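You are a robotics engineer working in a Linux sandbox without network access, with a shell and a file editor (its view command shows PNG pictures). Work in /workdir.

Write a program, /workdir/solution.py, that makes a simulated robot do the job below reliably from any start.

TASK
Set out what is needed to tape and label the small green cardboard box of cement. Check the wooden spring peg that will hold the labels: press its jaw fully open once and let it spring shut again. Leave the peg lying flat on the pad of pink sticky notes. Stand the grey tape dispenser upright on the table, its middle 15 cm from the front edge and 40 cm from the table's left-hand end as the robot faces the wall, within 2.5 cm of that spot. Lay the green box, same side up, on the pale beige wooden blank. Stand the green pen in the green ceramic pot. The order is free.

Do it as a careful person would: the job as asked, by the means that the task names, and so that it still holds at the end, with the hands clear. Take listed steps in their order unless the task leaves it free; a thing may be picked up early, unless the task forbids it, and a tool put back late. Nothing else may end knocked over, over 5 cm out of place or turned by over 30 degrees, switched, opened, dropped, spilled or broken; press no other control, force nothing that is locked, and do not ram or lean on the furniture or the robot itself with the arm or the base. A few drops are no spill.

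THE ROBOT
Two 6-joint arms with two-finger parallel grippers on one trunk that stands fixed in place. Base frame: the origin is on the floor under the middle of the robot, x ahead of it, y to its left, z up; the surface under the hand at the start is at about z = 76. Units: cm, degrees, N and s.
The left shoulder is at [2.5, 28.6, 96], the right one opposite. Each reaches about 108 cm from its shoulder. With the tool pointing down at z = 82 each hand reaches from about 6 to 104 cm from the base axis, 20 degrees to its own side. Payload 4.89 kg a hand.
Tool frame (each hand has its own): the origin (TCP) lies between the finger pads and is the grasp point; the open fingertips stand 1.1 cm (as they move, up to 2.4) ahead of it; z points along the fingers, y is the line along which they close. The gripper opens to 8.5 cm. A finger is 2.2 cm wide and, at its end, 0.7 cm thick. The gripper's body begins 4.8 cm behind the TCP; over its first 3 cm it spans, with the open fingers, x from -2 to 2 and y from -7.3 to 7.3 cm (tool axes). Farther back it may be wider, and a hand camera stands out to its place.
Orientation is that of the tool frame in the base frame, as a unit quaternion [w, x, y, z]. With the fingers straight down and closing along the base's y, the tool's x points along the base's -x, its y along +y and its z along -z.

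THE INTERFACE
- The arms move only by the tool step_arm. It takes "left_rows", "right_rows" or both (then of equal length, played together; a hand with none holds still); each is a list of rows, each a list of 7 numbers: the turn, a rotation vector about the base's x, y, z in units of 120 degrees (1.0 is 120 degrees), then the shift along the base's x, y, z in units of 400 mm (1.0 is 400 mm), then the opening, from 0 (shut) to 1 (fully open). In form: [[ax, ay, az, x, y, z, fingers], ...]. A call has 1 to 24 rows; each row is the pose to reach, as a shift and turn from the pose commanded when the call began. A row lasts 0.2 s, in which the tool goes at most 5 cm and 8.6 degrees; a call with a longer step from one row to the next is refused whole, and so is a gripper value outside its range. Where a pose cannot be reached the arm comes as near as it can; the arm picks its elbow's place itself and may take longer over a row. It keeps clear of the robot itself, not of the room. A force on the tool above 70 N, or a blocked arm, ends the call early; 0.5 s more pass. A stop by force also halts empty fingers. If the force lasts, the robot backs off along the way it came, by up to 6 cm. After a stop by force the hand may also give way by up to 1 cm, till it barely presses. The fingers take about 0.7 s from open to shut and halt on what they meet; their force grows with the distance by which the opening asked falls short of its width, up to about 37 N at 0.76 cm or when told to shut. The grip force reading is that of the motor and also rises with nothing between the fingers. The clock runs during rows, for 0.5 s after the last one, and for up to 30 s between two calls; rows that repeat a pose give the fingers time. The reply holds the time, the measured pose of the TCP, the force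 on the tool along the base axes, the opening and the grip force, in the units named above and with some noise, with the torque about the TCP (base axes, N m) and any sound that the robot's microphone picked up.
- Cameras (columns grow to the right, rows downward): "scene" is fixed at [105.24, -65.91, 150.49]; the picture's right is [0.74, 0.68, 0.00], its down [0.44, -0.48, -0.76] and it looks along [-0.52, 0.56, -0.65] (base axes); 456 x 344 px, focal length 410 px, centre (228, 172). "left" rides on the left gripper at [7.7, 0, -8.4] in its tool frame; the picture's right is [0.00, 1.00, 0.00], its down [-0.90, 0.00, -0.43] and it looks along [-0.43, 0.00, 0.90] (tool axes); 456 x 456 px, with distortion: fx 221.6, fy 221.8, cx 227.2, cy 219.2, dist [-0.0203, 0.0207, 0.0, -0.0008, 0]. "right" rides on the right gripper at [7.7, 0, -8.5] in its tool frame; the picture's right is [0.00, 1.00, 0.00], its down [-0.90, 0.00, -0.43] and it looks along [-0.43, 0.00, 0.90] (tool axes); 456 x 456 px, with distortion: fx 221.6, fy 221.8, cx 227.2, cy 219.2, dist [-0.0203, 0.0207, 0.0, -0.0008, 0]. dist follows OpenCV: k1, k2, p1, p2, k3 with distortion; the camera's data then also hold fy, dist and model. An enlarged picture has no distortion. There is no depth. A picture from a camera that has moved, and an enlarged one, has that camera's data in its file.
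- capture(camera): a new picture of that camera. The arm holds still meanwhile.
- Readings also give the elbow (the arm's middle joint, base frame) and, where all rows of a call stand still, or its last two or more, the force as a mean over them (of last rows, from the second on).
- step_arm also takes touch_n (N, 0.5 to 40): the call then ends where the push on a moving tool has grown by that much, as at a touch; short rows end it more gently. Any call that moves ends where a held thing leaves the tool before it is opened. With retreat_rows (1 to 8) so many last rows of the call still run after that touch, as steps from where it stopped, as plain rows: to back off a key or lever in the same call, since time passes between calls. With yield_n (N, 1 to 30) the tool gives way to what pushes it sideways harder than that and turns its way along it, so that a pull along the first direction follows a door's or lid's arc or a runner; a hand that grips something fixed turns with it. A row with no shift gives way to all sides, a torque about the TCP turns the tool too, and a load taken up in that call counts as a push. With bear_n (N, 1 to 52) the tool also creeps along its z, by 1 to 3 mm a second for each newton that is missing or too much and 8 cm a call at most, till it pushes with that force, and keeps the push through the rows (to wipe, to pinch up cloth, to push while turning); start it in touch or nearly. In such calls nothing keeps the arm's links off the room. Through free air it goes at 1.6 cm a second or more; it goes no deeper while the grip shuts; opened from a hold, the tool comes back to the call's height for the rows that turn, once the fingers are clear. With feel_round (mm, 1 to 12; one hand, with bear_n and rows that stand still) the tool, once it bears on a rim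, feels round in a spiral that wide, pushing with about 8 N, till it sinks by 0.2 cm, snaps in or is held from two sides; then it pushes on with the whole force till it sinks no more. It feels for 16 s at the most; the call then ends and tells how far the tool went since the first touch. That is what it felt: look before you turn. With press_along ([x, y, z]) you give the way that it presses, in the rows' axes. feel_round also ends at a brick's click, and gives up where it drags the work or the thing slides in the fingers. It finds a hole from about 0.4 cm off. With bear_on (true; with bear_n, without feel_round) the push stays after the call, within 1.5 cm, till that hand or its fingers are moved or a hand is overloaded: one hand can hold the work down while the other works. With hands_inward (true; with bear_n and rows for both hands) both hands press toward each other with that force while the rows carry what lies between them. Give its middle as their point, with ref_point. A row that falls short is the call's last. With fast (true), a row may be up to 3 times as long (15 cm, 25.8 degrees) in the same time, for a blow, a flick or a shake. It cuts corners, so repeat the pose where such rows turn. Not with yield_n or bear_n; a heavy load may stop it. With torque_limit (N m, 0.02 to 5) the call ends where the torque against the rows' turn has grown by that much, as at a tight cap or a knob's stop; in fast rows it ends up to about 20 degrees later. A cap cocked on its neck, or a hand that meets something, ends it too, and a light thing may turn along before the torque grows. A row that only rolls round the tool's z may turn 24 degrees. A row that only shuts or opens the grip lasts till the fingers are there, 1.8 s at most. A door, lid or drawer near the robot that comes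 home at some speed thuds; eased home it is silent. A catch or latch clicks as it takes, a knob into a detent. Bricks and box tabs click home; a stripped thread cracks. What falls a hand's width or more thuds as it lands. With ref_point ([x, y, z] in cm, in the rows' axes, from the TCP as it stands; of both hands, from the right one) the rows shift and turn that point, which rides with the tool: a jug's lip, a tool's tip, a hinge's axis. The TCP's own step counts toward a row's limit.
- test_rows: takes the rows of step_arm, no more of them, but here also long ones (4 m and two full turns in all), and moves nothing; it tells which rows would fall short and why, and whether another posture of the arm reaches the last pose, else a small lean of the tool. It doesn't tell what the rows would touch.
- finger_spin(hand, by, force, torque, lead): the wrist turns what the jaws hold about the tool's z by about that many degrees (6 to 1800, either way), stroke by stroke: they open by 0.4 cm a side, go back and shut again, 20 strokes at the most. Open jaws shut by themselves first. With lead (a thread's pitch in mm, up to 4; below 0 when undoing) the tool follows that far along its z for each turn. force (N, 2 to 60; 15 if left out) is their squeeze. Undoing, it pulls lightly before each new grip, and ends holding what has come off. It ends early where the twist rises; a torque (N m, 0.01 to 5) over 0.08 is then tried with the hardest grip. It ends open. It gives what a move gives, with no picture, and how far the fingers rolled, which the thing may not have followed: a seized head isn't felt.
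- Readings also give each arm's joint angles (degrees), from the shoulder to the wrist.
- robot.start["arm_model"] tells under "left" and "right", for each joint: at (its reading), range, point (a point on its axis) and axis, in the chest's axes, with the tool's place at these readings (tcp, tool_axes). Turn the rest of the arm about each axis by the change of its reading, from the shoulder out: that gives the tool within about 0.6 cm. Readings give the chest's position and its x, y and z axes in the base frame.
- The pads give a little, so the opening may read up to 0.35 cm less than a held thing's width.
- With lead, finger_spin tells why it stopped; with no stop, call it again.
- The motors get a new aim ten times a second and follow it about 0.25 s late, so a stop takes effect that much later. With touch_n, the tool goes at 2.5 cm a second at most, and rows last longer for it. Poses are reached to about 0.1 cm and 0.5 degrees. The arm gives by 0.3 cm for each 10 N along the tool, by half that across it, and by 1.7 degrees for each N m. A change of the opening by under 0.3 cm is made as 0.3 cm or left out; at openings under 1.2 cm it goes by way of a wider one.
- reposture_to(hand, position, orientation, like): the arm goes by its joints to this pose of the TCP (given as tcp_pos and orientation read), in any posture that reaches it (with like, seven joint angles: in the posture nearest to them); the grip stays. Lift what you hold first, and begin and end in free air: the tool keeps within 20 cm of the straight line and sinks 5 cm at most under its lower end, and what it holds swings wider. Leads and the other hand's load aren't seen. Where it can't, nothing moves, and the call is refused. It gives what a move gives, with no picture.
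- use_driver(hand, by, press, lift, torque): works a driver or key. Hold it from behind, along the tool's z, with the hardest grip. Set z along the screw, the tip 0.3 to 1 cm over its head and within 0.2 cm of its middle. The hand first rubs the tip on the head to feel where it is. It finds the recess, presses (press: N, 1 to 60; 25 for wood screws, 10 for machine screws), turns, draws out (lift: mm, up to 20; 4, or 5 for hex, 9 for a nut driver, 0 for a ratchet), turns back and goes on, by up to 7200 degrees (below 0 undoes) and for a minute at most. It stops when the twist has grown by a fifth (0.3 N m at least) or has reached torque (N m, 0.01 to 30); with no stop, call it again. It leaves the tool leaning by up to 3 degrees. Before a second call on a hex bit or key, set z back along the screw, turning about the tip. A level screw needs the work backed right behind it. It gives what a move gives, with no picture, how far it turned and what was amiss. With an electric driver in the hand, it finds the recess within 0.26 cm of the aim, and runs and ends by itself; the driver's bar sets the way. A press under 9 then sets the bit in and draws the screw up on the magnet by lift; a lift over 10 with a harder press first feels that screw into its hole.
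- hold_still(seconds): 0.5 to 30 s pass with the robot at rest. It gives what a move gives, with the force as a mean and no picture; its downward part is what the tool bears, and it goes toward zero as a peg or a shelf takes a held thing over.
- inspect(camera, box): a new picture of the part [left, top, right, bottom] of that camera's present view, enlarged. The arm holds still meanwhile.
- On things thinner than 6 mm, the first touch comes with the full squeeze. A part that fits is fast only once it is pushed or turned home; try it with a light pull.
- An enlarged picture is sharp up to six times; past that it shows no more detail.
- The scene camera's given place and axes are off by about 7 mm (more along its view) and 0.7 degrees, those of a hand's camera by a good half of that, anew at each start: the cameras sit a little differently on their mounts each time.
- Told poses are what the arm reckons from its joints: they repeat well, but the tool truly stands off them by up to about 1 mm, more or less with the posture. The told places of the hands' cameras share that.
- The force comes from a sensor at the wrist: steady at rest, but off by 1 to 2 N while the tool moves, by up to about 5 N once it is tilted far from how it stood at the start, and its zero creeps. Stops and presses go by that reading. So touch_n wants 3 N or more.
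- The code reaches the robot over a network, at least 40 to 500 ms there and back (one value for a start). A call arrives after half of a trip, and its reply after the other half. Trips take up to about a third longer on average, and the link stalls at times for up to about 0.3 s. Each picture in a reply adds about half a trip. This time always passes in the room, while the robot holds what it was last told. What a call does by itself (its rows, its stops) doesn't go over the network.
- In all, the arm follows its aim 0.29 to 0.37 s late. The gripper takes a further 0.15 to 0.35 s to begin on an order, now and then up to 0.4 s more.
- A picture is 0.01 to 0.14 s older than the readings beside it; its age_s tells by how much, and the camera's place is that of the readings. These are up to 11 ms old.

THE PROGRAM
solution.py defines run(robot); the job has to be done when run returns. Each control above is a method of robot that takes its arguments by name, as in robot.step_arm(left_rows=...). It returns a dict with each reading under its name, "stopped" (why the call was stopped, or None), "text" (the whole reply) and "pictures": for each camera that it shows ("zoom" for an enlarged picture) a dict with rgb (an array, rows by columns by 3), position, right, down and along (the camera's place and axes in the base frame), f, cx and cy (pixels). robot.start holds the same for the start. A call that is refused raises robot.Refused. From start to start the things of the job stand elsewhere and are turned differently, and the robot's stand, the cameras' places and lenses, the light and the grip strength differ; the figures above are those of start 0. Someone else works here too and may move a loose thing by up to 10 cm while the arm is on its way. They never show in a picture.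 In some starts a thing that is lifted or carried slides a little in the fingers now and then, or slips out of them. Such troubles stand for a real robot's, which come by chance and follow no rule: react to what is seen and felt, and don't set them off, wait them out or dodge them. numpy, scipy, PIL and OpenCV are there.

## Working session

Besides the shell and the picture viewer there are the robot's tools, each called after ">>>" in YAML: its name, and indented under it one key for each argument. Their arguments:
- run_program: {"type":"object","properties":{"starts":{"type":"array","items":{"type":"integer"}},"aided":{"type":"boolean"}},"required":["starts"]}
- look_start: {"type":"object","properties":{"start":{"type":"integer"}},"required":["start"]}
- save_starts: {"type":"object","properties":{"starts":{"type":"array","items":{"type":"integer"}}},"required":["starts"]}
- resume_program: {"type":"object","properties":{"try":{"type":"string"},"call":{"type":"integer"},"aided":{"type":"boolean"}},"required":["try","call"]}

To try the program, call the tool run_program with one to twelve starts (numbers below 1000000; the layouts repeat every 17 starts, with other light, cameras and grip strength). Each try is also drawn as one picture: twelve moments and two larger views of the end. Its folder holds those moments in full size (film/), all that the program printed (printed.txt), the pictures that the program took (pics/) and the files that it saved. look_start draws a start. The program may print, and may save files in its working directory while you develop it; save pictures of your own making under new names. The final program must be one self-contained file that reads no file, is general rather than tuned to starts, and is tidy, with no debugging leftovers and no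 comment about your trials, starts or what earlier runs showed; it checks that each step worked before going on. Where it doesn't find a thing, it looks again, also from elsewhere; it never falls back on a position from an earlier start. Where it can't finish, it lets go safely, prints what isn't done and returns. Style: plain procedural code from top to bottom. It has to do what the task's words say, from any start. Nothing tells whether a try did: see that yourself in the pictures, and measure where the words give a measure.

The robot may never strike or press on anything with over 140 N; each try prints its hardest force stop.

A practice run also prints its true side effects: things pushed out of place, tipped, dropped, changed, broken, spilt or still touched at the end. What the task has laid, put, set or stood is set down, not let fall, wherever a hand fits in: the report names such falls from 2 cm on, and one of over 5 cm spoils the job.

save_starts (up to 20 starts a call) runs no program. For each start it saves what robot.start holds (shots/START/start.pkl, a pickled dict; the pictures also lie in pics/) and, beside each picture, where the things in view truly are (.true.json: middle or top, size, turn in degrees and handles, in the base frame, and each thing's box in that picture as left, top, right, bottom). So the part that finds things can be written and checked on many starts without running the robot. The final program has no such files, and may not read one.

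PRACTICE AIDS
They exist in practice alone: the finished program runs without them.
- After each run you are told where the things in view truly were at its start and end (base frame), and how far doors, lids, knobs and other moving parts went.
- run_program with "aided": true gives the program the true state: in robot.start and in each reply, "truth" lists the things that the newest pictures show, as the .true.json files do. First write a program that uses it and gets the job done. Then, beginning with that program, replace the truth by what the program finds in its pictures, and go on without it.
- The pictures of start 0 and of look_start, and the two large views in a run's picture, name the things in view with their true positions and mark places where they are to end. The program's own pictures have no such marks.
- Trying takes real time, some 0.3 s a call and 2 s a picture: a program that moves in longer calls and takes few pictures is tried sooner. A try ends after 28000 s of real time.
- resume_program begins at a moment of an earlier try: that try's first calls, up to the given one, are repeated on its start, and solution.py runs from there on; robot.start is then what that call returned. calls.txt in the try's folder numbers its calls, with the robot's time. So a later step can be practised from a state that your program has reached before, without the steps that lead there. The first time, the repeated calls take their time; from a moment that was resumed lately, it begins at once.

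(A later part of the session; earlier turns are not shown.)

View /workdir/out/a.png

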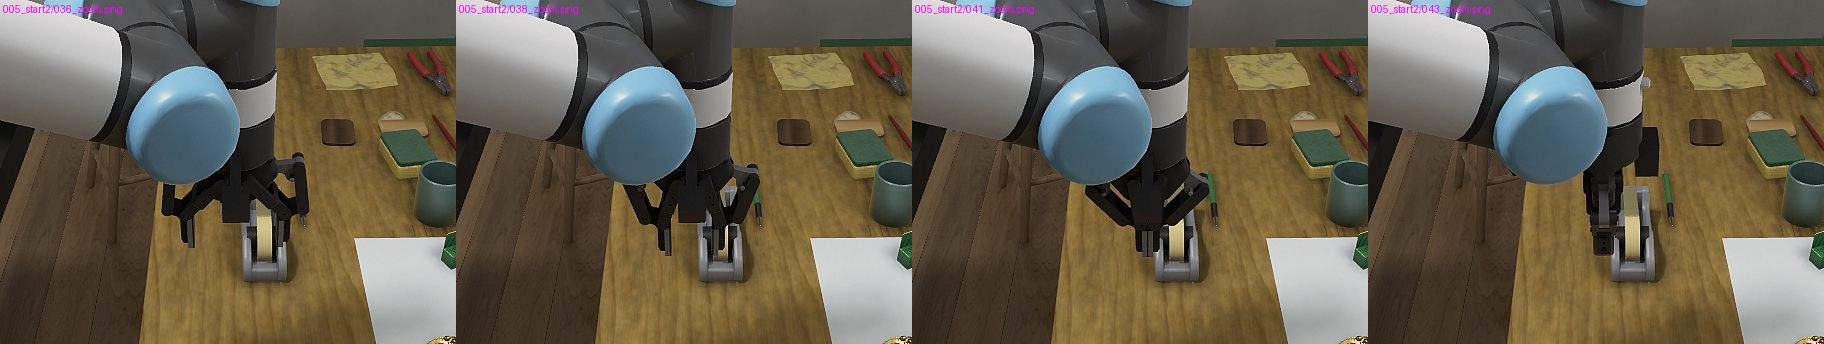

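View /workdir/out/b.png

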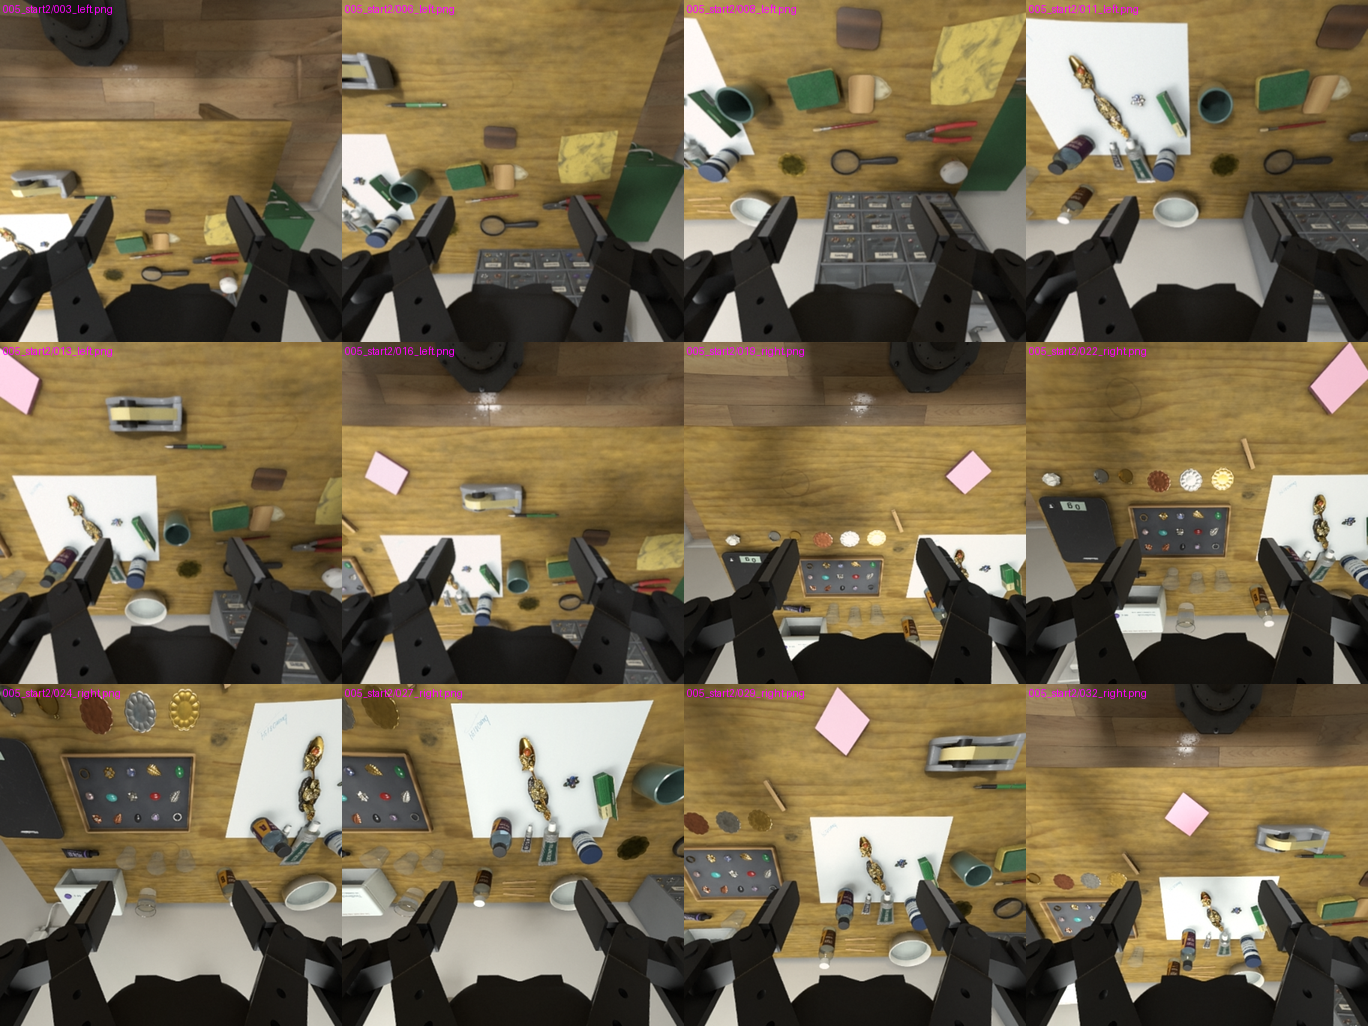

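```bash
cd /workdir; cat > dev/a_motion.py <<'E'
import math

import cv2
import numpy as np
from scipy import ndimage
from scipy.optimize import minimize
from scipy.spatial import cKDTree
from scipy.spatial.transform import Rotation

TABLE_Z = 76.0
HANDS = ("left", "right")
SIDE = {"left": 1.0, "right": -1.0}
FULL_OPENING = 8.5
TRAVEL_Z = TABLE_Z + 20.0

state = {}


class Setback(Exception):
    """A step did not work; the job that it belongs to may be tried again."""


def wrap(angle):
    return (angle + 180.0) % 360.0 - 180.0


def heading(yaw):
    return np.array([math.cos(math.radians(yaw)), math.sin(math.radians(yaw)), 0.0])


def turned(yaw, pitch=0.0):
    cy, sy, _ = heading(yaw)
    cp, sp, _ = heading(pitch)
    return np.array([[cy * cp, -sy, cy * sp], [sy * cp, cy, sy * sp], [-sp, 0.0, cp]])


def tool_axes(pose):
    return turned(pose[3], 180.0 + pose[4])


def tool_pose(local, target, yaw, pitch):
    """The pose that brings a point of the tool frame to a point of the room."""
    return np.array([*(target - turned(yaw, 180.0 + pitch) @ local), yaw, pitch])


def raised(pose, by):
    return pose + np.array([0.0, 0.0, by, 0.0, 0.0])


def tip_reach(opening):
    """How far the fingertips stand ahead of the TCP."""
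    return float(np.interp(opening, [0.0, 2.5, 4.2, 5.9, 8.5], [2.38, 2.38, 2.22, 1.9, 1.08]))


def arm_bearing(hand, wrist):
    dx, dy = wrist[0] - 6.0, wrist[1] - 42.0 * SIDE[hand]
    return math.degrees(math.atan2(dy, dx) + SIDE[hand] * math.asin(13.4 / max(math.hypot(dx, dy), 14.0)))


def unwound(hand, pose):
    """The same pose with its yaw counted the way the wrist has to turn to it."""
    bearing = arm_bearing(hand, pose[:3] - 24.2 * tool_axes(pose)[:, 2])
    return np.array([*pose[:3], bearing + wrap(pose[3] - bearing), pose[4]])


def wrist_joints(hand, pose):
    axes = tool_axes(pose)
    outer = pose[:3] - 24.2 * axes[:, 2]
    normal = heading(arm_bearing(hand, outer) + 90.0)
    link = np.cross(axes[:, 2], normal)
    return outer, outer - 10.0 * link / np.linalg.norm(link), normal


def in_reach(hand, pose):
    axes = tool_axes(pose)
    outer, inner, normal = wrist_joints(hand, pose)
    arm = inner + 13.4 * SIDE[hand] * normal - np.array([6.0, 42.0 * SIDE[hand], 96.0])
    roll_ok = (outer - inner) @ axes[:, 0] < 9.85
    return 22.0 < np.linalg.norm(arm) < 81.2 and roll_ok and abs(axes[:, 2] @ normal) < 0.85


def reading(hand, name):
    return state["readings"][f"{hand}_{name}"]


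def pose_of(hand):
    w, x, y, z = reading(hand, "orientation")
    axes = Rotation.from_quat([x, y, z, w]).as_matrix()
    yaw = math.degrees(math.atan2(-axes[0, 1], axes[1, 1]))
    pitch = math.degrees(math.atan2(axes[2, 0], -axes[2, 2]))
    return unwound(hand, np.array([*reading(hand, "tcp_pos"), yaw, pitch]))


def between(poses, stride, turn):
    """Poses along a chain of straight moves, without the first one."""
    path = []
    for a, b in zip(poses, poses[1:]):
        count = max(1, math.ceil(max(np.linalg.norm(b[:3] - a[:3]) / stride, np.linalg.norm(b[3:] - a[3:]) / turn)))
        path += [a + (b - a) * (i + 1) / count for i in range(count)]
    return path


def send(rows, **options):
    """Plays rows of [turn in degrees, shift in cm] and tells why they ended early, if they did."""
    scale = np.array([120.0] * 3 + [40.0] * 3)
    for hand in rows:
        grip = state["opening"][hand] / FULL_OPENING
        options[f"{hand}_rows"] = [[*map(float, row / scale), grip] for row in rows[hand]]
    state["readings"] = state["robot"].step_arm(**options)
    stop = state["readings"]["stopped"]
    if stop and "left the tool" in stop:
        raise Setback("it slipped out of the fingers")
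    if stop and "touch_n" not in options:
        raise Setback(stop)
    return stop


def follow(paths, **options):
    origin = {hand: pose_of(hand) for hand in paths}
    length = max(len(path) for path in paths.values())
    chunk = 10 if options.get("fast") else 21
    for first in range(0, length, chunk):
        rows = {}
        for hand, path in paths.items():
            poses = [path[min(i, len(path) - 1)] for i in range(first, min(first + chunk, length))]
            back = tool_axes(origin[hand]).T
            turns = [Rotation.from_matrix(tool_axes(pose) @ back).as_rotvec(degrees=True) for pose in poses]
            rows[hand] = [np.array([*turn, *(pose - origin[hand])[:3]]) for turn, pose in zip(turns, poses)]
            origin[hand] = poses[-1]
        if send(rows, **options):
            return True
    for hand in paths:
        miss = np.abs(pose_of(hand) - unwound(hand, origin[hand]))
        if miss[:3].max() > 1.0 or miss[3:].max() > 4.0:
            raise Setback(f"the {hand} arm fell short of its aim")
    return False


def move(hand, *poses, stride=4.5, turn=8.0, **options):
    """Moves through the poses; True if a touch ended the move."""
    chain = [pose_of(hand)] + [unwound(hand, pose) for pose in poses]
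    return follow({hand: between(chain, stride, turn)}, **options)


def sweep(goals):
    """Takes empty hands briskly through free air, all at once."""
    follow({hand: between([pose_of(hand), unwound(hand, np.array(goal, float))], 8.0, 16.0)
            for hand, goal in goals.items()}, fast=True)


def set_opening(hand, opening):
    state["opening"][hand] = opening
    send({hand: [np.zeros(6)]})
    return reading(hand, "grip_width")


def home_pose(hand):
    return np.array([40.0, 50.0 * SIDE[hand], TABLE_Z + 32.0, 0.0, 0.0])


def rise(hand):
    pose = pose_of(hand)
    if pose[2] < TRAVEL_Z - 1.0:
        move(hand, raised(pose, TRAVEL_Z - pose[2]))


def park(hand):
    if np.linalg.norm(pose_of(hand)[:3] - home_pose(hand)[:3]) > 3.0:
        rise(hand)
        state["opening"][hand] = FULL_OPENING
        sweep({hand: home_pose(hand)})


def travel(hand, pose):
    """Brings the empty, open hand to a pose by way of free air, the other hand out of the way."""
    park("right" if hand == "left" else "left")
    shift = unwound(hand, pose) - pose_of(hand)
    if np.linalg.norm(shift[:2]) > 3.0 or np.abs(shift[3:]).max() > 20.0:
        rise(hand)
        state["opening"][hand] = FULL_OPENING
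        sweep({hand: raised(pose, max(0.0, TRAVEL_Z - pose[2]))})
    state["opening"][hand] = FULL_OPENING
    if np.abs(unwound(hand, pose) - pose_of(hand)).max() > 0.3:
        move(hand, pose)
E
cat > dev/a_plan.py <<'E'


SIZE = {"peg": (7.2, 1.0, 1.2), "pad": (7.6, 7.6, 1.0), "dispenser": (15.0, 5.8, 7.2), "box": (10.4, 2.2, 4.6),
        "blank": (8.0, 5.6, 0.6), "pen": (14.2, 1.1, 1.1), "pot": (6.6, 6.6, 7.5)}
# opening on the way in, height of the fingertips over the thing's foot
GRIP = {"peg": (3.0, 0.2), "dispenser": (8.5, 1.3), "box": (4.6, 0.4), "pen": (3.0, 0.15)}
PEN_LEAN = 18.0
POT_FLOOR = 0.8


def block_points(size, spacing=0.7):
    ticks = [np.linspace(-s / 2, s / 2, math.ceil(s / spacing) + 1) for s in size]
    points = np.stack(np.meshgrid(*ticks), -1).reshape(-1, 3)
    points = points[(np.abs(points) >= np.array(size) / 2 - 1e-6).any(1)]
    return points + [0.0, 0.0, size[2] / 2]


def solid_points(name, spacing=0.7):
    points = block_points(SIZE[name], spacing)
    if name == "pot":
        radius = np.linalg.norm(points[:, :2], axis=1, keepdims=True)
        points[:, :2] *= np.minimum(1.0, SIZE["pot"][0] / 2 / np.maximum(radius, 1e-6))
    if name == "dispenser":
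        points[:, 2] = np.minimum(points[:, 2], np.where(np.abs(points[:, 1]) < 1.5, 7.2, 6.0))
    return points


def obstacles(*ignored):
    clouds = [state["clutter"]]
    for name, place in state["places"].items():
        if name == "pen" and state["pen potted"]:
            clouds.append(block_points((8.0, 8.0, 15.0), 1.5) + state["places"]["pot"][:3])
        elif name not in ignored:
            clouds.append(solid_points(name) @ turned(place[3]).T + place[:3])
    return cKDTree(np.vstack(clouds))


def hand_spheres(opening):
    """Spheres [x, y, z, radius] in the tool frame that cover fingers, gripper, camera and wrist."""
    half, tip = opening / 2, tip_reach(opening)
    knuckle = 5.4 + 0.11 * opening
    finger = [(half + 0.35, tip - 0.4, 0.4), (half + 0.5, tip - 1.3, 0.5), (half + 0.6, tip - 2.3, 0.6),
              (half + 0.7, tip - 3.4, 0.7), (half + 1.5, tip - 4.4, 0.9), (half + 2.3, tip - 5.2, 1.0),
              ((half + 2.3 + knuckle) / 2, tip / 2 - 6.3, 1.0), (knuckle, -7.2, 1.1), (knuckle, -9.0, 1.1)]
    spheres = [(x, side * y, z, r) for y, z, r in finger for side in (-1, 1) for x in (-0.75, 0.75)]
    spheres += [(0.0, y, -7.0, 2.2) for y in (-2.0, 2.0)]
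    spheres += [(0.0, 0.0, z, 4.4) for z in (-11.0, -15.0, -19.0)] + [(0.0, 0.0, -24.2, 6.0)]
    spheres += [(8.4, 0.0, -9.8, 2.8), (5.0, 0.0, -11.5, 2.0), (-5.0, 0.0, -8.8, 2.2)]
    return np.array(spheres)


def clearance(tree, spheres, poses):
    centres = np.vstack([spheres[:, :3] @ tool_axes(pose).T + pose[:3] for pose in poses])
    distance = tree.query(centres, distance_upper_bound=10.0)[0]
    return min(4.0, float((distance - np.tile(spheres[:, 3], len(poses))).min()))


def crowding(gap):
    return max(0.0, 2.0 - gap) ** 2 * 4.0


def stance_cost(hand, tree, spheres, pose, lift):
    """How awkward it is to come down to a pose from above; infinite out of reach."""
    if not (in_reach(hand, pose) and in_reach(hand, raised(pose, lift))):
        return math.inf
    gap = clearance(tree, spheres, [raised(pose, dz) for dz in (0.0, 1.5, 3.0, 5.0)])
    return crowding(gap) + abs(wrap(unwound(hand, pose)[3] - arm_bearing(hand, pose[:3]))) / 180.0


def grips(name):
    """Every way to take a thing: its cost, the tool's pose and the thing's foot in the tool frame."""
    place = state["places"][name]
    if name == "pen":
        choices = [(flip, pitch, along, flip / 180.0 + abs(pitch - 25.0) / 20.0)
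                   for flip in (0.0, 180.0) for pitch in (25.0, 15.0) for along in (2.6,)]
    else:
        choices = [(flip, pitch, 0.0, abs(pitch) / 8.0)
                   for flip in (0.0, 180.0) for pitch in (0.0, -10.0, 10.0, -20.0, 20.0, -30.0, 30.0)
                   if name != "dispenser" or abs(pitch) < 15.0]
    for flip, pitch, along, cost in choices:
        yaw = place[3] + flip
        height = GRIP[name][1] + 1.1 * abs(math.sin(math.radians(pitch)))
        tips = place[:3] + along * heading(yaw) + [0.0, 0.0, height]
        pose = tool_pose([0.0, 0.0, tip_reach(SIZE[name][1])], tips, yaw, pitch)
        yield cost, pose, {"name": name, "foot": (place[:3] - pose[:3]) @ tool_axes(pose), "pitch": pitch}


def load_spheres(hold):
    points = solid_points(hold["name"], 1.5) @ turned(0.0, 180.0 + hold["pitch"]) + hold["foot"]
    return np.column_stack([points, np.zeros(len(points))])


def drops(hold, goal):
    """Every way to set a held thing down at a goal: its cost and the tool's pose."""
    if hold["name"] == "pen" and goal["on"] == "pot":
        level = turned(0.0, 180.0 + hold["pitch"])
        low_end = hold["foot"] + np.array([-SIZE["pen"][0] / 2, 0.0, SIZE["pen"][2] / 2]) @ level
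        for yaw in np.arange(-180.0, 180.0, 15.0):
            floor = goal["at"] + 1.0 * heading(yaw)
            yield 0.0, tool_pose(low_end, floor, yaw, hold["pitch"] - 90.0 + PEN_LEAN)
        return
    for cost, yaw in goal["yaws"]:
        for flip in (0.0, 180.0):
            yield cost, tool_pose(hold["foot"], goal["at"], yaw + flip, hold["pitch"])


def goal_of(name):
    places = state["places"]
    if name == "dispenser":
        yaws = [(abs(turn) / 15.0, places[name][3] + turn) for turn in np.arange(-90.0, 90.0, 15.0)]
        return {"on": None, "at": state["spot"], "yaws": yaws}
    base = {"peg": "pad", "box": "blank", "pen": "pot"}[name]
    height = POT_FLOOR if base == "pot" else SIZE[base][2]
    turns = {"pad": [(0.0, turn) for turn in np.arange(0.0, 180.0, 22.5)],
             "blank": [(abs(turn) / 10.0, turn) for turn in np.arange(-90.0, 90.0, 15.0)], "pot": []}[base]
    return {"on": base, "at": places[base][:3] + [0.0, 0.0, height],
            "yaws": [(cost, places[base][3] + turn) for cost, turn in turns]}


def best_drop(hand, hold, goal, start, tree):
    name = hold["name"]
    spheres = np.vstack([hand_spheres(GRIP[name][0]), load_spheres(hold)])
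    start = unwound(hand, start)
    options = [(cost + stance_cost(hand, tree, spheres, pose, 10.0) + abs(unwound(hand, pose)[3] - start[3]) / 120.0, pose)
               for cost, pose in drops(hold, goal)]
    return min(options, key=lambda option: option[0])


def plan_transfer(name, goal, hands=HANDS):
    """The cheapest hand and grip that reach both the thing and its goal."""
    at_start, at_goal = obstacles(name, state["under"].get(name)), obstacles(name, goal["on"])
    spheres = hand_spheres(GRIP[name][0])
    best = (math.inf, None, None, None)
    for cost, pose, hold in grips(name):
        for hand in hands:
            total = cost + stance_cost(hand, at_start, spheres, pose, 10.0) + (hand != state["busy hand"]) * 0.7
            if total < best[0]:
                total += best_drop(hand, hold, goal, pose, at_goal)[0]
                if total < best[0]:
                    best = (total, hand, pose, hold)
    return best


def plan_carry(hand, hold, start, end, tree):
    """Waypoints that take a load from one pose to above another, no higher than the things between ask."""
    spheres = np.vstack([hand_spheres(SIZE[hold["name"]][1]), load_spheres(hold)])
    start, end = unwound(hand, start), unwound(hand, end)
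    across = np.array([start[1] - end[1], end[0] - start[0], 0.0, 0.0, 0.0])
    across /= max(np.linalg.norm(across), 1e-6)
    for lift in np.arange(0.0, 20.0, 1.0):
        z = max(start[2], end[2]) + lift
        a, b = raised(start, z - start[2]), raised(end, z - end[2])
        wanted = min(1.5, clearance(tree, spheres, [a, b]) - 0.1) if lift else 1.5
        for detour in (0.0, 6.0, -6.0, 12.0, -12.0):
            chain = [a, (a + b) / 2 + detour * across, b]
            path = between(chain, 1.5, 8.0)
            if clearance(tree, spheres, path) >= max(wanted, 1.0) and all(in_reach(hand, pose) for pose in path[::2]):
                return chain
    raise Setback("there is no free way to carry it")
E
cat > dev/a_job.py <<'E'


def hover_over(name, pose):
    """The pose straight above a grasp from which the thing is looked at."""
    return raised(pose, state["places"][name][2] + SIZE[name][2] + 7.0 - pose[2])


def has_moved(before, after):
    return np.linalg.norm(after[:2] - before[:2]) > 1.5 or abs(wrap(2 * (after[3] - before[3]))) > 24.0


def take(name, goal):
    for _ in range(5):
        cost, hand, pose, hold = plan_transfer(name, goal)
        if hand is None:
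            raise Setback("no hand reaches both it and its goal")
        print("plan", name, hand, round(cost, 2), pose.round(1))
        state["busy hand"] = hand
        before = state["places"][name]
        travel(hand, hover_over(name, pose))
        if look(hand, name) and not has_moved(before, state["places"][name]):
            break
    else:
        raise Setback("it is not where it was seen")
    _, pose, hold = min(grips(name), key=lambda grip: np.abs(wrap(grip[1][3:] - pose[3:])).sum())
    state["opening"][hand] = GRIP[name][0]
    above = raised(pose, min(SIZE[name][2], 5.0) + 0.5)
    move(hand, hover_over(name, pose), hover_over(name, pose), above, stride=2.5)
    look(hand, name, "low")
    if move(hand, pose, stride=0.5, touch_n=5.0) and pose_of(hand)[2] > pose[2] + 0.4:
        raise Setback("the fingers met something on the way down")
    width = set_opening(hand, 0.0)
    if abs(width - SIZE[name][1] + 0.1) > 0.5:
        raise Setback(f"the fingers closed to {width:.1f} cm")
    return hand, hold


def transfer(name):
    goal = goal_of(name)
    hand, hold = take(name, goal)
    state["held"] = hold
    potting = goal["on"] == "pot"
    for _ in range(4):
        start = pose_of(hand)
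        cost, end = best_drop(hand, hold, goal, start, obstacles(name, goal["on"]))
        if cost == math.inf:
            raise Setback("its goal is out of reach")
        lead = 2.5 * np.array([0.0, 0.0, 1.0, 0.0, 0.0])
        if potting:
            lead = np.array([*(8.5 * (np.array([0.0, 0.0, 1.0]) - math.tan(math.radians(PEN_LEAN)) * heading(end[3]))), 0.0, 0.0])
        chain = plan_carry(hand, hold, raised(start, 2.0), end + lead, obstacles(name))
        print("carry", name, round(cost, 2), [c.round(1).tolist() for c in chain])
        move(hand, *chain, stride=3.0)
        look(hand, name, "held")
        if goal["on"] is None:
            break
        before = state["places"][goal["on"]]
        look(hand, goal["on"], "again")
        goal = goal_of(name)
        if not has_moved(before, state["places"][goal["on"]]):
            break
    end = min((pose for _, pose in drops(hold, goal)), key=lambda pose: np.abs(wrap(pose[3:] - end[3:])).sum())
    move(hand, end + lead * (1.0 if potting else 0.6), stride=2.5)
    touched = move(hand, end - lead / lead[2] * 0.8, stride=0.4, touch_n=4.0)
    print("set down", name, touched, (pose_of(hand) - end).round(2))
    set_opening(hand, GRIP[name][0])
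    state["held"] = None
    pose = pose_of(hand)
    if potting:
        back = np.array([*(-5.0 * tool_axes(pose)[:, 2]), 0.0, 0.0])
        move(hand, pose + back, raised(pose + back, 6.0), stride=2.5)
        state["pen potted"] = True
    else:
        move(hand, raised(pose, SIZE[name][2] + 5.0), stride=2.5)
        state["under"][name] = goal["on"]
        set_opening(hand, FULL_OPENING)
    look(hand, name, "placed")


def test_peg():
    for _ in range(4):
        place = state["places"]["peg"]
        tree = obstacles("peg", state["under"].get("peg"))
        options = []
        for hand in HANDS:
            for turn in (90.0, -90.0):
                pose = tool_pose([0.0, 0.0, tip_reach(0.0)], place[:3] + [0.0, 0.0, 0.4], place[3] + turn, 0.0)
                options.append((stance_cost(hand, tree, hand_spheres(0.0), pose, 10.0) + (hand == "left") * 1.5, hand, pose))
        _, hand, pose = min(options, key=lambda option: option[0])
        state["busy hand"] = hand
        travel(hand, hover_over("peg", pose) - np.array([*(4.0 * heading(pose[3])), 0.0, 0.0]))
        if look(hand, "peg", "side") and not has_moved(place, state["places"]["peg"]):
            break
    place = state["places"]["peg"]
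    tail = place[:3] - 3.45 * heading(place[3]) + [0.0, 0.0, SIZE["peg"][2]]
    pose = tool_pose([0.0, 0.0, tip_reach(0.0)], tail, pose[3], 0.0)
    state["opening"][hand] = 0.0
    move(hand, raised(pose, 5.0), raised(pose, 5.0), raised(pose, 0.8), stride=2.0)
    look(hand, "peg", "low")
    rest = reading(hand, "contact_force")[2]
    for depth in (1.3, 0.7, 0.35):
        send({hand: [np.array([0, 0, 0, 0, 0, -depth * f]) for f in (0.33, 0.67, 1.0, 1.0, 1.0)]})
        print("press", round(pose[2] - pose_of(hand)[2], 2), round(reading(hand, "contact_force")[2] - rest, 1))
    look(hand, "peg", "pressed")
    move(hand, raised(pose, 5.0))


def run(robot):
    state.update({"robot": robot, "readings": robot.start, "opening": dict.fromkeys(HANDS, FULL_OPENING),
                  "places": {}, "under": {}, "pen potted": False, "busy hand": "right", "held": None})
    try:
        survey()
        test_peg()
        for name in ("peg", "dispenser", "box", "pen"):
            for attempt in range(3):
                try:
                    transfer(name)
                    break
                except Setback as trouble:
                    print("SETBACK", name, trouble, state["readings"]["clock"])
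                    hand = state["busy hand"]
                    set_opening(hand, max(GRIP[name][0], reading(hand, "grip_width")))
                    rise(hand)
                    set_opening(hand, FULL_OPENING)
                    look(hand, name, "lost")
        for hand in HANDS:
            rise(hand)
    finally:
        dump()
E
cat > dev/a_truth.py <<'E'

import pickle
TRUE = {"peg": "spring peg", "pad": "sticky notes", "dispenser": "tape dispenser", "box": "cement box", "blank": "wood blank", "pen": "pen", "pot": "stick pot"}
LOG = []
SEEN = {}
def dump():
    pickle.dump(LOG, open("log.pkl", "wb"))
def absorb(truth):
    for t in truth:
        if t["name"] == "table front":
            state["spot"] = np.array([t["top"][0] - 13 + 15, t["top"][1] + 80 - 40, TABLE_Z]); state["tf"] = t["top"]
    for t in truth:
        if t["name"] == "wood blank" and "tf" in state and abs(t["centre"][0] - state["tf"][0] - 17) < 0.3 and abs(t["centre"][1] - state["tf"][1] - 46) < 0.3:
            continue
        for k, v in TRUE.items():
            if t["name"] == v: SEEN[k] = t
        if t["name"] not in TRUE.values() and "size" in t and "centre" in t and "foot_top_z" in t and t["size"][0] < 30:
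            state.setdefault("other", {})[t["name"] + str(round(t["centre"][1]))] = t
def shot(hand, tag, name=None):
    r = state["robot"].capture(camera=hand)
    LOG.append(dict(tag=tag, name=name, hand=hand, pic=r["pictures"][hand], truth=r["truth"], pose=pose_of(hand), opening=reading(hand, "grip_width"), clock=state["readings"]["clock"], held=state["held"]))
    absorb(r["truth"])
    return r
def place_of(name):
    t = SEEN[name]
    return np.array([t["centre"][0], t["centre"][1], t["foot_top_z"][0], t["yaw"] + (180 if name == "pen" else 0)], float)
def survey():
    absorb(state["robot"].start["truth"])
    for x, y, pitch in [(40, 44, 0), (58, 44, 0), (76, 42, -10), (76, 14, -10), (58, 14, 0), (40, 14, 0)]:
        sweep({"left": [x, y, TABLE_Z + 32, 0, pitch], "right": [x, y - 56, TABLE_Z + 32, 0, pitch]})
        for hand in HANDS: shot(hand, "survey")
    state["places"] = {k: place_of(k) for k in TRUE}
    pts = [block_points(t["size"]) @ turned(t["yaw"]).T + [*t["centre"][:2], t["foot_top_z"][0]] for t in state["other"].values()]
    pts.append(block_points((6.5, 9.5, 3.2)) + [state["tf"][0] + 27, state["tf"][1] + 37, TABLE_Z])
    state["clutter"] = np.vstack(pts)
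def look(hand, name, tag="hover"):
    if tag != "again":
        r = shot(hand, tag, name)
        if tag == "side":
            z = state["robot"].inspect(camera=hand, box=[127, 90, 327, 290]); LOG.append(dict(LOG[-1], tag="zoom", pic=z["pictures"]["zoom"]))
    new = place_of(name); old = state["places"][name]; t = SEEN[name]
    if tag == "held":
        pose = pose_of(hand); h = state["held"]
        expect = h["foot"] + np.array([0, 0, t["size"][2] / 2]) @ turned(0.0, 180.0 + h["pitch"])
        print("  in hand", name, ((np.array(t["centre"]) - pose[:3]) @ tool_axes(pose) - expect).round(2), "tilt", t["tilt"], "of", round(abs(pose[4] - h["pitch"])), "w", reading(hand, "grip_width"))
        return True
    if tag in ("placed", "lost"):
        print("  ", tag, name, t["centre"], t["yaw"], "tilt", t["tilt"], state["readings"]["clock"])
    elif np.abs(new[:2] - old[:2]).max() > 0.6:
        print("  MOVED", name, tag, old.round(1), new.round(1), state["readings"]["clock"])
    if tag in ("low", "pressed"): return True
    state["places"][name] = new
    return True
E
cat dev/a_motion.py dev/a_plan.py dev/a_truth.py dev/a_job.py > solution.py
cat > dev/fake.py <<'E'
# kinematic dry run: no physics, checks row limits and catches crashes
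import sys,json,glob,pickle,numpy as np,runpy,time,os
from scipy.spatial.transform import Rotation as Rot
class Fake:
    class Refused(Exception): pass
    def __init__(s,n):
        s.start=pickle.load(open(f'/workdir/shots/{n}/start.pkl','rb')); T={}
        for f in glob.glob(f'/workdir/shots/{n}/pics/*.true.json'):
            for t in json.load(open(f))['things']: T[(t['name'],str(t.get('centre')))]=t
        s.truth=list(T.values()); s.start['truth']=s.truth; s.r=dict(s.start)
    def step_arm(s,fast=False,touch_n=None,**k):
        for h in('left','right'):
            rows=k.get(h+'_rows')
            if not rows: continue
            assert len(rows)<=24
            a=np.array([[0]*7]+rows,float); m=3 if fast else 1
            assert np.linalg.norm(np.diff(a[:,3:6],axis=0),axis=1).max()*40<=5*m
            R=Rot.from_rotvec(a[:,:3]*120,degrees=True); assert np.degrees((R[1:]*R[:-1].inv()).magnitude()).max()<=8.6*m
            q=s.r[h+'_orientation']; q=(R[-1]*Rot.from_quat([*q[1:],q[0]])).as_quat()
            s.r[h+'_orientation']=[q[3],*q[:3]]; s.r[h+'_tcp_pos']=list(np.array(s.r[h+'_tcp_pos'])+a[-1,3:6]*40)
            w=a[-1,6]*8.5
            if w==0:
                p=np.array(s.r[h+'_tcp_pos'])
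                if s.r[h+'_grip_width']>2.9 and len(rows)==1: w=min([t for t in s.truth if t['name'] in('pen','spring peg','cement box','tape dispenser')],key=lambda t:np.linalg.norm(p[:2]-t['centre'][:2]))['size'][1]
                else: w=s.r[h+'_grip_width']
            s.r[h+'_grip_width']=w; n=len(rows)
        s.r['clock']+=n*0.2+0.6
        return dict(s.r)
    def capture(s,camera): return dict(pictures={camera:None},truth=s.truth)
    def inspect(s,camera,box): return dict(pictures={'zoom':None},truth=s.truth)
os.chdir('/tmp')
for n in map(int,sys.argv[1:]):
    t=time.time(); f=Fake(n); print('=====',n); runpy.run_path('/workdir/solution.py')['run'](f); print('clock',round(f.r['clock']),'cpu',round(time.time()-t))
E
python3 dev/fake.py $(seq 0 16) 2>&1 | grep -E "^(plan|=====|SETB|clock|Trace|.*Error|  File)" | cut -c1-110 | sed -e 's/  */ /g' | tr '\n' ';' | sed 's/=====/\n/g'
```

```text
 0;plan peg right 0.55 [ 57.2 -27.7 78.6 -52. 0. ];plan dispenser right 0.63 [53.1 -6.4 79.2 90. 0. ];plan box right 0.96 [86.6 -2.6 78.8 18. 0. ];plan pen right 4.61 [ 57.2 7.2 78.8 162. 25. ];clock 92 cpu 1;
 1;plan peg right 0.32 [ 48.4 -17.9 78.6 49. 0. ];plan dispenser right 2.34 [47.2 -1.2 79.2 90. 0. ];plan box left 1.18 [77. -7.2 78.8 7. 0. ];plan pen left 30.15 [ 5.37e+01 -1.00e-01 7.88e+01 2.60e+02 2.50e+01];clock 95 cpu 0;
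 2;Traceback (most recent call last):; File "/workdir/dev/fake.py", line 33, in <module>; File "/workdir/solution.py", line 508, in run; File "/workdir/solution.py", line 376, in survey;KeyError: 'other';
```

```bash
cd /workdir; sed -i 's/state\["other"\].values()/state.get("other", {}).values()/' dev/a_truth.py; sed -i 's/^import math$/import math\nimport numpy as np; np.set_printoptions(suppress=True)/' dev/a_motion.py; cat dev/a_motion.py dev/a_plan.py dev/a_truth.py dev/a_job.py > solution.py
python3 dev/fake.py $(seq 0 16) 2>&1 | grep -E "^(plan|=====|SETB|clock|Trace|.*Error|  File)" | cut -c1-110 | sed -E -e 's/  */ /g' -e 's/plan //' -e 's/\[ ?[-0-9.]+ [-0-9.]+ [-0-9.]+/[/' | tr '\n' ';' | sed 's/=====/\n/g'
```

```text
 0;peg right 0.55 [ -52. 0. ];dispenser right 0.63 [ 90. 0. ];box right 0.96 [ 18. 0. ];pen right 4.61 [ 162. 25. ];clock 92 cpu 1;
 1;peg right 0.32 [ 49. 0. ];dispenser right 2.34 [ 90. 0. ];box left 1.18 [ 7. 0. ];pen left 30.15 [ 260. 25. ];clock 95 cpu 0;
 2;peg right 0.25 [ 25. 0. ];dispenser left 1.64 [ -90. 0. ];box left 6.63 [ 23. -30. ];pen left 1.05 [ 90. 25. ];clock 95 cpu 0;
 3;peg right 0.55 [ 49. 0. ];dispenser right 0.57 [ 90. 0. ];box left 1.84 [ -107. 0. ];pen left 10.6 [ 348. 15. ];clock 97 cpu 0;
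 4;peg right 0.89 [ -82. 0. ];dispenser right 1.25 [ 90. 0. ];box right 1.19 [ 124. 0. ];pen right 0.67 [ 88. 25. ];clock 92 cpu 0;
 5;peg right 0.33 [ 15. 0. ];dispenser right 0.61 [ 90. 0. ];box right 0.73 [ 87. 0. ];pen right 3.27 [ 540. 15. ];clock 95 cpu 1;
 6;peg right 0.47 [ -37. 0. ];dispenser right 0.56 [ 90. 0. ];box left 1.71 [ -91. 0. ];pen left 4.58 [ 90. 25. ];clock 97 cpu 0;
 7;peg right 2.26 [ 256. 10. ];dispenser right 0.62 [ 90. 0. ];box left 2.0 [ -118. 0. ];pen left 0.41 [ 336. 25. ];clock 97 cpu 1;
 8;peg right 0.16 [ 354. 0. ];dispenser right 0.58 [ 90. 0. ];box left 1.34 [ 38. 0. ];pen left 0.34 [ 19. 25. ];clock 97 cpu 0;
 9;peg right 0.96 [ 82. 0. ];dispenser right 0.63 [ 90. 0. ];box right 14.05 [ -17. -30. ];pen right 8.31 [ 270. 15. ];clock 90 cpu 0;
 10;peg right 0.2 [ 22. 0. ];dispenser right 0.6 [ 90. 0. ];box left 0.9 [ -19. 0. ];pen left 0.61 [ 353. 15. ];clock 96 cpu 0;
 11;peg right 3.56 [ 36. 10. ];dispenser right 0.5 [ 90. 0. ];box right 6.67 [ -27. 20. ];pen right 1.39 [ 365. 25. ];clock 90 cpu 1;
 12;peg right 0.35 [ 339. 0. ];dispenser right 0.57 [ 90. 0. ];box right 4.21 [ 21. 0. ];pen right 7.16 [ 90. 15. ];clock 92 cpu 0;
 13;peg right 0.17 [ 12. 0. ];dispenser right 0.63 [ 90. 0. ];box left 4.2 [ -83. -20. ];pen left 1.19 [ 90. 25. ];clock 98 cpu 0;
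 14;peg right 0.89 [ 81. 0. ];dispenser right 0.6 [ 90. 0. ];box right 1.02 [ 84. 0. ];pen right 0.63 [ 90. 25. ];clock 91 cpu 0;
 15;peg left 0.9 [ 324. 0. ];dispenser left 0.68 [ -90. 0. ];box left 10.25 [ 21. -30. ];pen left 0.18 [ 349. 25. ];clock 95 cpu 0;
 16;peg right 0.81 [ 83. 0. ];dispenser right 0.6 [ 90. 0. ];box right 0.88 [ 25. 0. ];pen right 5.37 [ 454. 25. ];clock 90 cpu 0;
```

>>> run_program:
  starts: [1]
  aided: true

```text
start 1: the program ran to its end; ended at 120 s after 95 calls; force stops 0; side effects: none; picture: runs/006_start1/film.png
truly, at the start (base frame, cm): peg jaw middle [48.8, -17.4, 76.9], turned to -0.0 degrees (shut 0.0, open 14.0); spring peg middle [48.4, -17.9, 76.3], turned 49.0 degrees; sticky notes middle [36.2, -4.8, 76.5], turned 57.0 degrees; tape dispenser middle [47.2, -1.2, 79.6], turned -90.0 degrees; table front top [43.0, -20.0, 76.0], turned -90.0 degrees; pen middle [54.3, 3.5, 76.5], turned -100.0 degrees; stick pot middle [61.8, 6.5, 79.7], turned -174.0 degrees; cement box middle [77.0, -7.2, 78.3], turned 7.0 degrees; wood blank middle [61.3, 36.3, 76.3], turned -14.0 degrees; wood blank middle [60.0, 26.0, 76.3], turned -94.0 degrees; sponge middle [70.0, 17.0, 77.6]; cement box flap middle [71.8, -7.9, 77.2], turned to -0.0 degrees (shut 0.0, open 150.0); crystal cluster middle [72.4, -14.0, 76.5], turned -90.0 degrees; spoon brooch middle [72.7, -21.8, 77.0], turned -90.0 degrees; paper sheet middle [73.0, -20.2, 76.0], its own corners [[59.1, -2.5, 76.0], [59.1, -38.0, 76.0], [87.0, -38.0, 76.0], [87.0, -2.5, 76.0]], 100% lying open; glue brush middle [78.5, 23.0, 76.5], turned -82.0 degrees
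truly, at the end (base frame, cm): peg jaw middle [36.8, -4.5, 77.9], turned to -0.0 degrees (shut 0.0, open 14.0); spring peg middle [36.2, -4.9, 77.3], turned 34.0 degrees; sticky notes middle [36.2, -4.8, 76.5], turned 57.0 degrees; tape dispenser middle [45.0, 20.1, 79.6], turned -90.0 degrees; table front top [43.0, -20.0, 76.0], turned -90.0 degrees; pen middle [61.6, 5.0, 82.4], turned -84.0 degrees; stick pot middle [61.8, 6.5, 79.7], turned -173.0 degrees; cement box middle [61.3, 36.4, 78.9], turned -14.0 degrees; wood blank middle [61.3, 36.3, 76.3], turned -14.0 degrees; sponge middle [70.0, 17.0, 77.6]; wood blank middle [60.0, 26.0, 76.3], turned -94.0 degrees; glue brush middle [78.5, 23.0, 76.5], turned -82.0 degrees; crystal cluster middle [72.4, -14.0, 76.5], turned -90.0 degrees; glue jar lid middle [87.0, -8.7, 83.8], turned -52.0 degrees; white glue jar middle [87.0, -8.7, 80.1], turned -52.0 degrees; scalloped plaque middle [90.7, 7.4, 76.2], turned -90.0 degrees
truly, parts that move: peg jaw turns from 0 (shut) to 14 (open) degrees: -0 at the start, -0 to 14 on the way, -0 at the end; cement box flap turns from 0 (shut) to 150 (open) degrees: -0 at the start, -0 to -0 on the way, -0 at the end
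press 0.31 7.0
press 0.86 10.7
press 0.89 19.0
plan peg right 0.32 [ 48.4 -17.9  78.6  49.    0. ]
carry peg 0.12 [[48.5, -17.8, 82.1, 49.2, 0.3], [38.0, -15.4, 82.1, 41.8, 0.1], [36.2, -4.8, 82.1, 34.5, 0.0]]
  in hand peg [0.02 0.01 0.03] tilt 1 of 0 w 0.96
set down peg True [   0.05   -0.03    0.01 -360.06    0.22]
   placed peg [36.2, -4.9, 77.3] 34.0 tilt 0 45.3
plan dispenser right 2.34 [47.2 -1.2 79.2 90.   0. ]
carry dispenser 0.24 [[47.2, -1.2, 81.7, 90.2, -0.0], [46.1, 9.4, 81.7, 90.1, -0.0], [45.0, 20.0, 81.7, 90.0, 0.0]]
  in hand dispenser [-0.08 -0.    0.06] tilt 0 of 0 w 5.8
set down dispenser True [ 0.    0.    0.01 -0.41  0.08]
   placed dispenser [45.0, 20.1, 79.6] -90.0 tilt 0 66.7
plan box left 1.36 [77.  -7.1 78.8 10.   0. ]
carry box 0.32 [[77.0, -7.1, 83.9, 10.1, -0.3], [74.8, 16.6, 83.9, -2.0, -0.2], [61.3, 36.3, 83.9, -14.0, 0.0]]
  in hand box [ 0.05 -0.03 -0.01] tilt 0 of 0 w 2.08
set down box True [ 0.06  0.04 -0.01  0.11 -0.13]
   placed box [61.3, 36.4, 78.9] -14.0 tilt 0 94.3
plan pen left 1.85 [ 53.7  -0.1  78.8 260.   25. ]
carry pen 0.46 [[53.6, -0.1, 96.2, -99.8, 25.0], [57.7, 3.5, 96.2, -94.9, -11.0], [61.8, 7.1, 96.2, -90.0, -47.0]]
  in hand pen [ 0.04 -0.   -0.04] tilt 72 of 72 w 0.96
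set down pen True [ 0.   -0.1  -0.15 -0.04  0.07]
   placed pen [61.6, 5.0, 82.4] -84.0 tilt 57 120.2
```

```bash
cd /workdir; d=$(ls -d runs/* | tail -1); head -c 1500 $d/printed.txt
```

```text
press 0.31 7.0
press 0.86 10.7
press 0.89 19.0
plan peg right 0.32 [ 48.4 -17.9  78.6  49.    0. ]
carry peg 0.12 [[48.5, -17.8, 82.1, 49.2, 0.3], [38.0, -15.4, 82.1, 41.8, 0.1], [36.2, -4.8, 82.1, 34.5, 0.0]]
  in hand peg [0.02 0.01 0.03] tilt 1 of 0 w 0.96
set down peg True [   0.05   -0.03    0.01 -360.06    0.22]
   placed peg [36.2, -4.9, 77.3] 34.0 tilt 0 45.3
plan dispenser right 2.34 [47.2 -1.2 79.2 90.   0. ]
carry dispenser 0.24 [[47.2, -1.2, 81.7, 90.2, -0.0], [46.1, 9.4, 81.7, 90.1, -0.0], [45.0, 20.0, 81.7, 90.0, 0.0]]
  in hand dispenser [-0.08 -0.    0.06] tilt 0 of 0 w 5.8
set down dispenser True [ 0.    0.    0.01 -0.41  0.08]
   placed dispenser [45.0, 20.1, 79.6] -90.0 tilt 0 66.7
plan box left 1.36 [77.  -7.1 78.8 10.   0. ]
carry box 0.32 [[77.0, -7.1, 83.9, 10.1, -0.3], [74.8, 16.6, 83.9, -2.0, -0.2], [61.3, 36.3, 83.9, -14.0, 0.0]]
  in hand box [ 0.05 -0.03 -0.01] tilt 0 of 0 w 2.08
set down box True [ 0.06  0.04 -0.01  0.11 -0.13]
   placed box [61.3, 36.4, 78.9] -14.0 tilt 0 94.3
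plan pen left 1.85 [ 53.7  -0.1  78.8 260.   25. ]
carry pen 0.46 [[53.6, -0.1, 96.2, -99.8, 25.0], [57.7, 3.5, 96.2, -94.9, -11.0], [61.8, 7.1, 96.2, -90.0, -47.0]]
  in hand pen [ 0.04 -0.   -0.04] tilt 72 of 72 w 0.96
set down pen True [ 0.   -0.1  -0.15 -0.04  0.07]
   placed pen [61.6, 5.0, 82.4] -84.0 tilt 57 120.2
```

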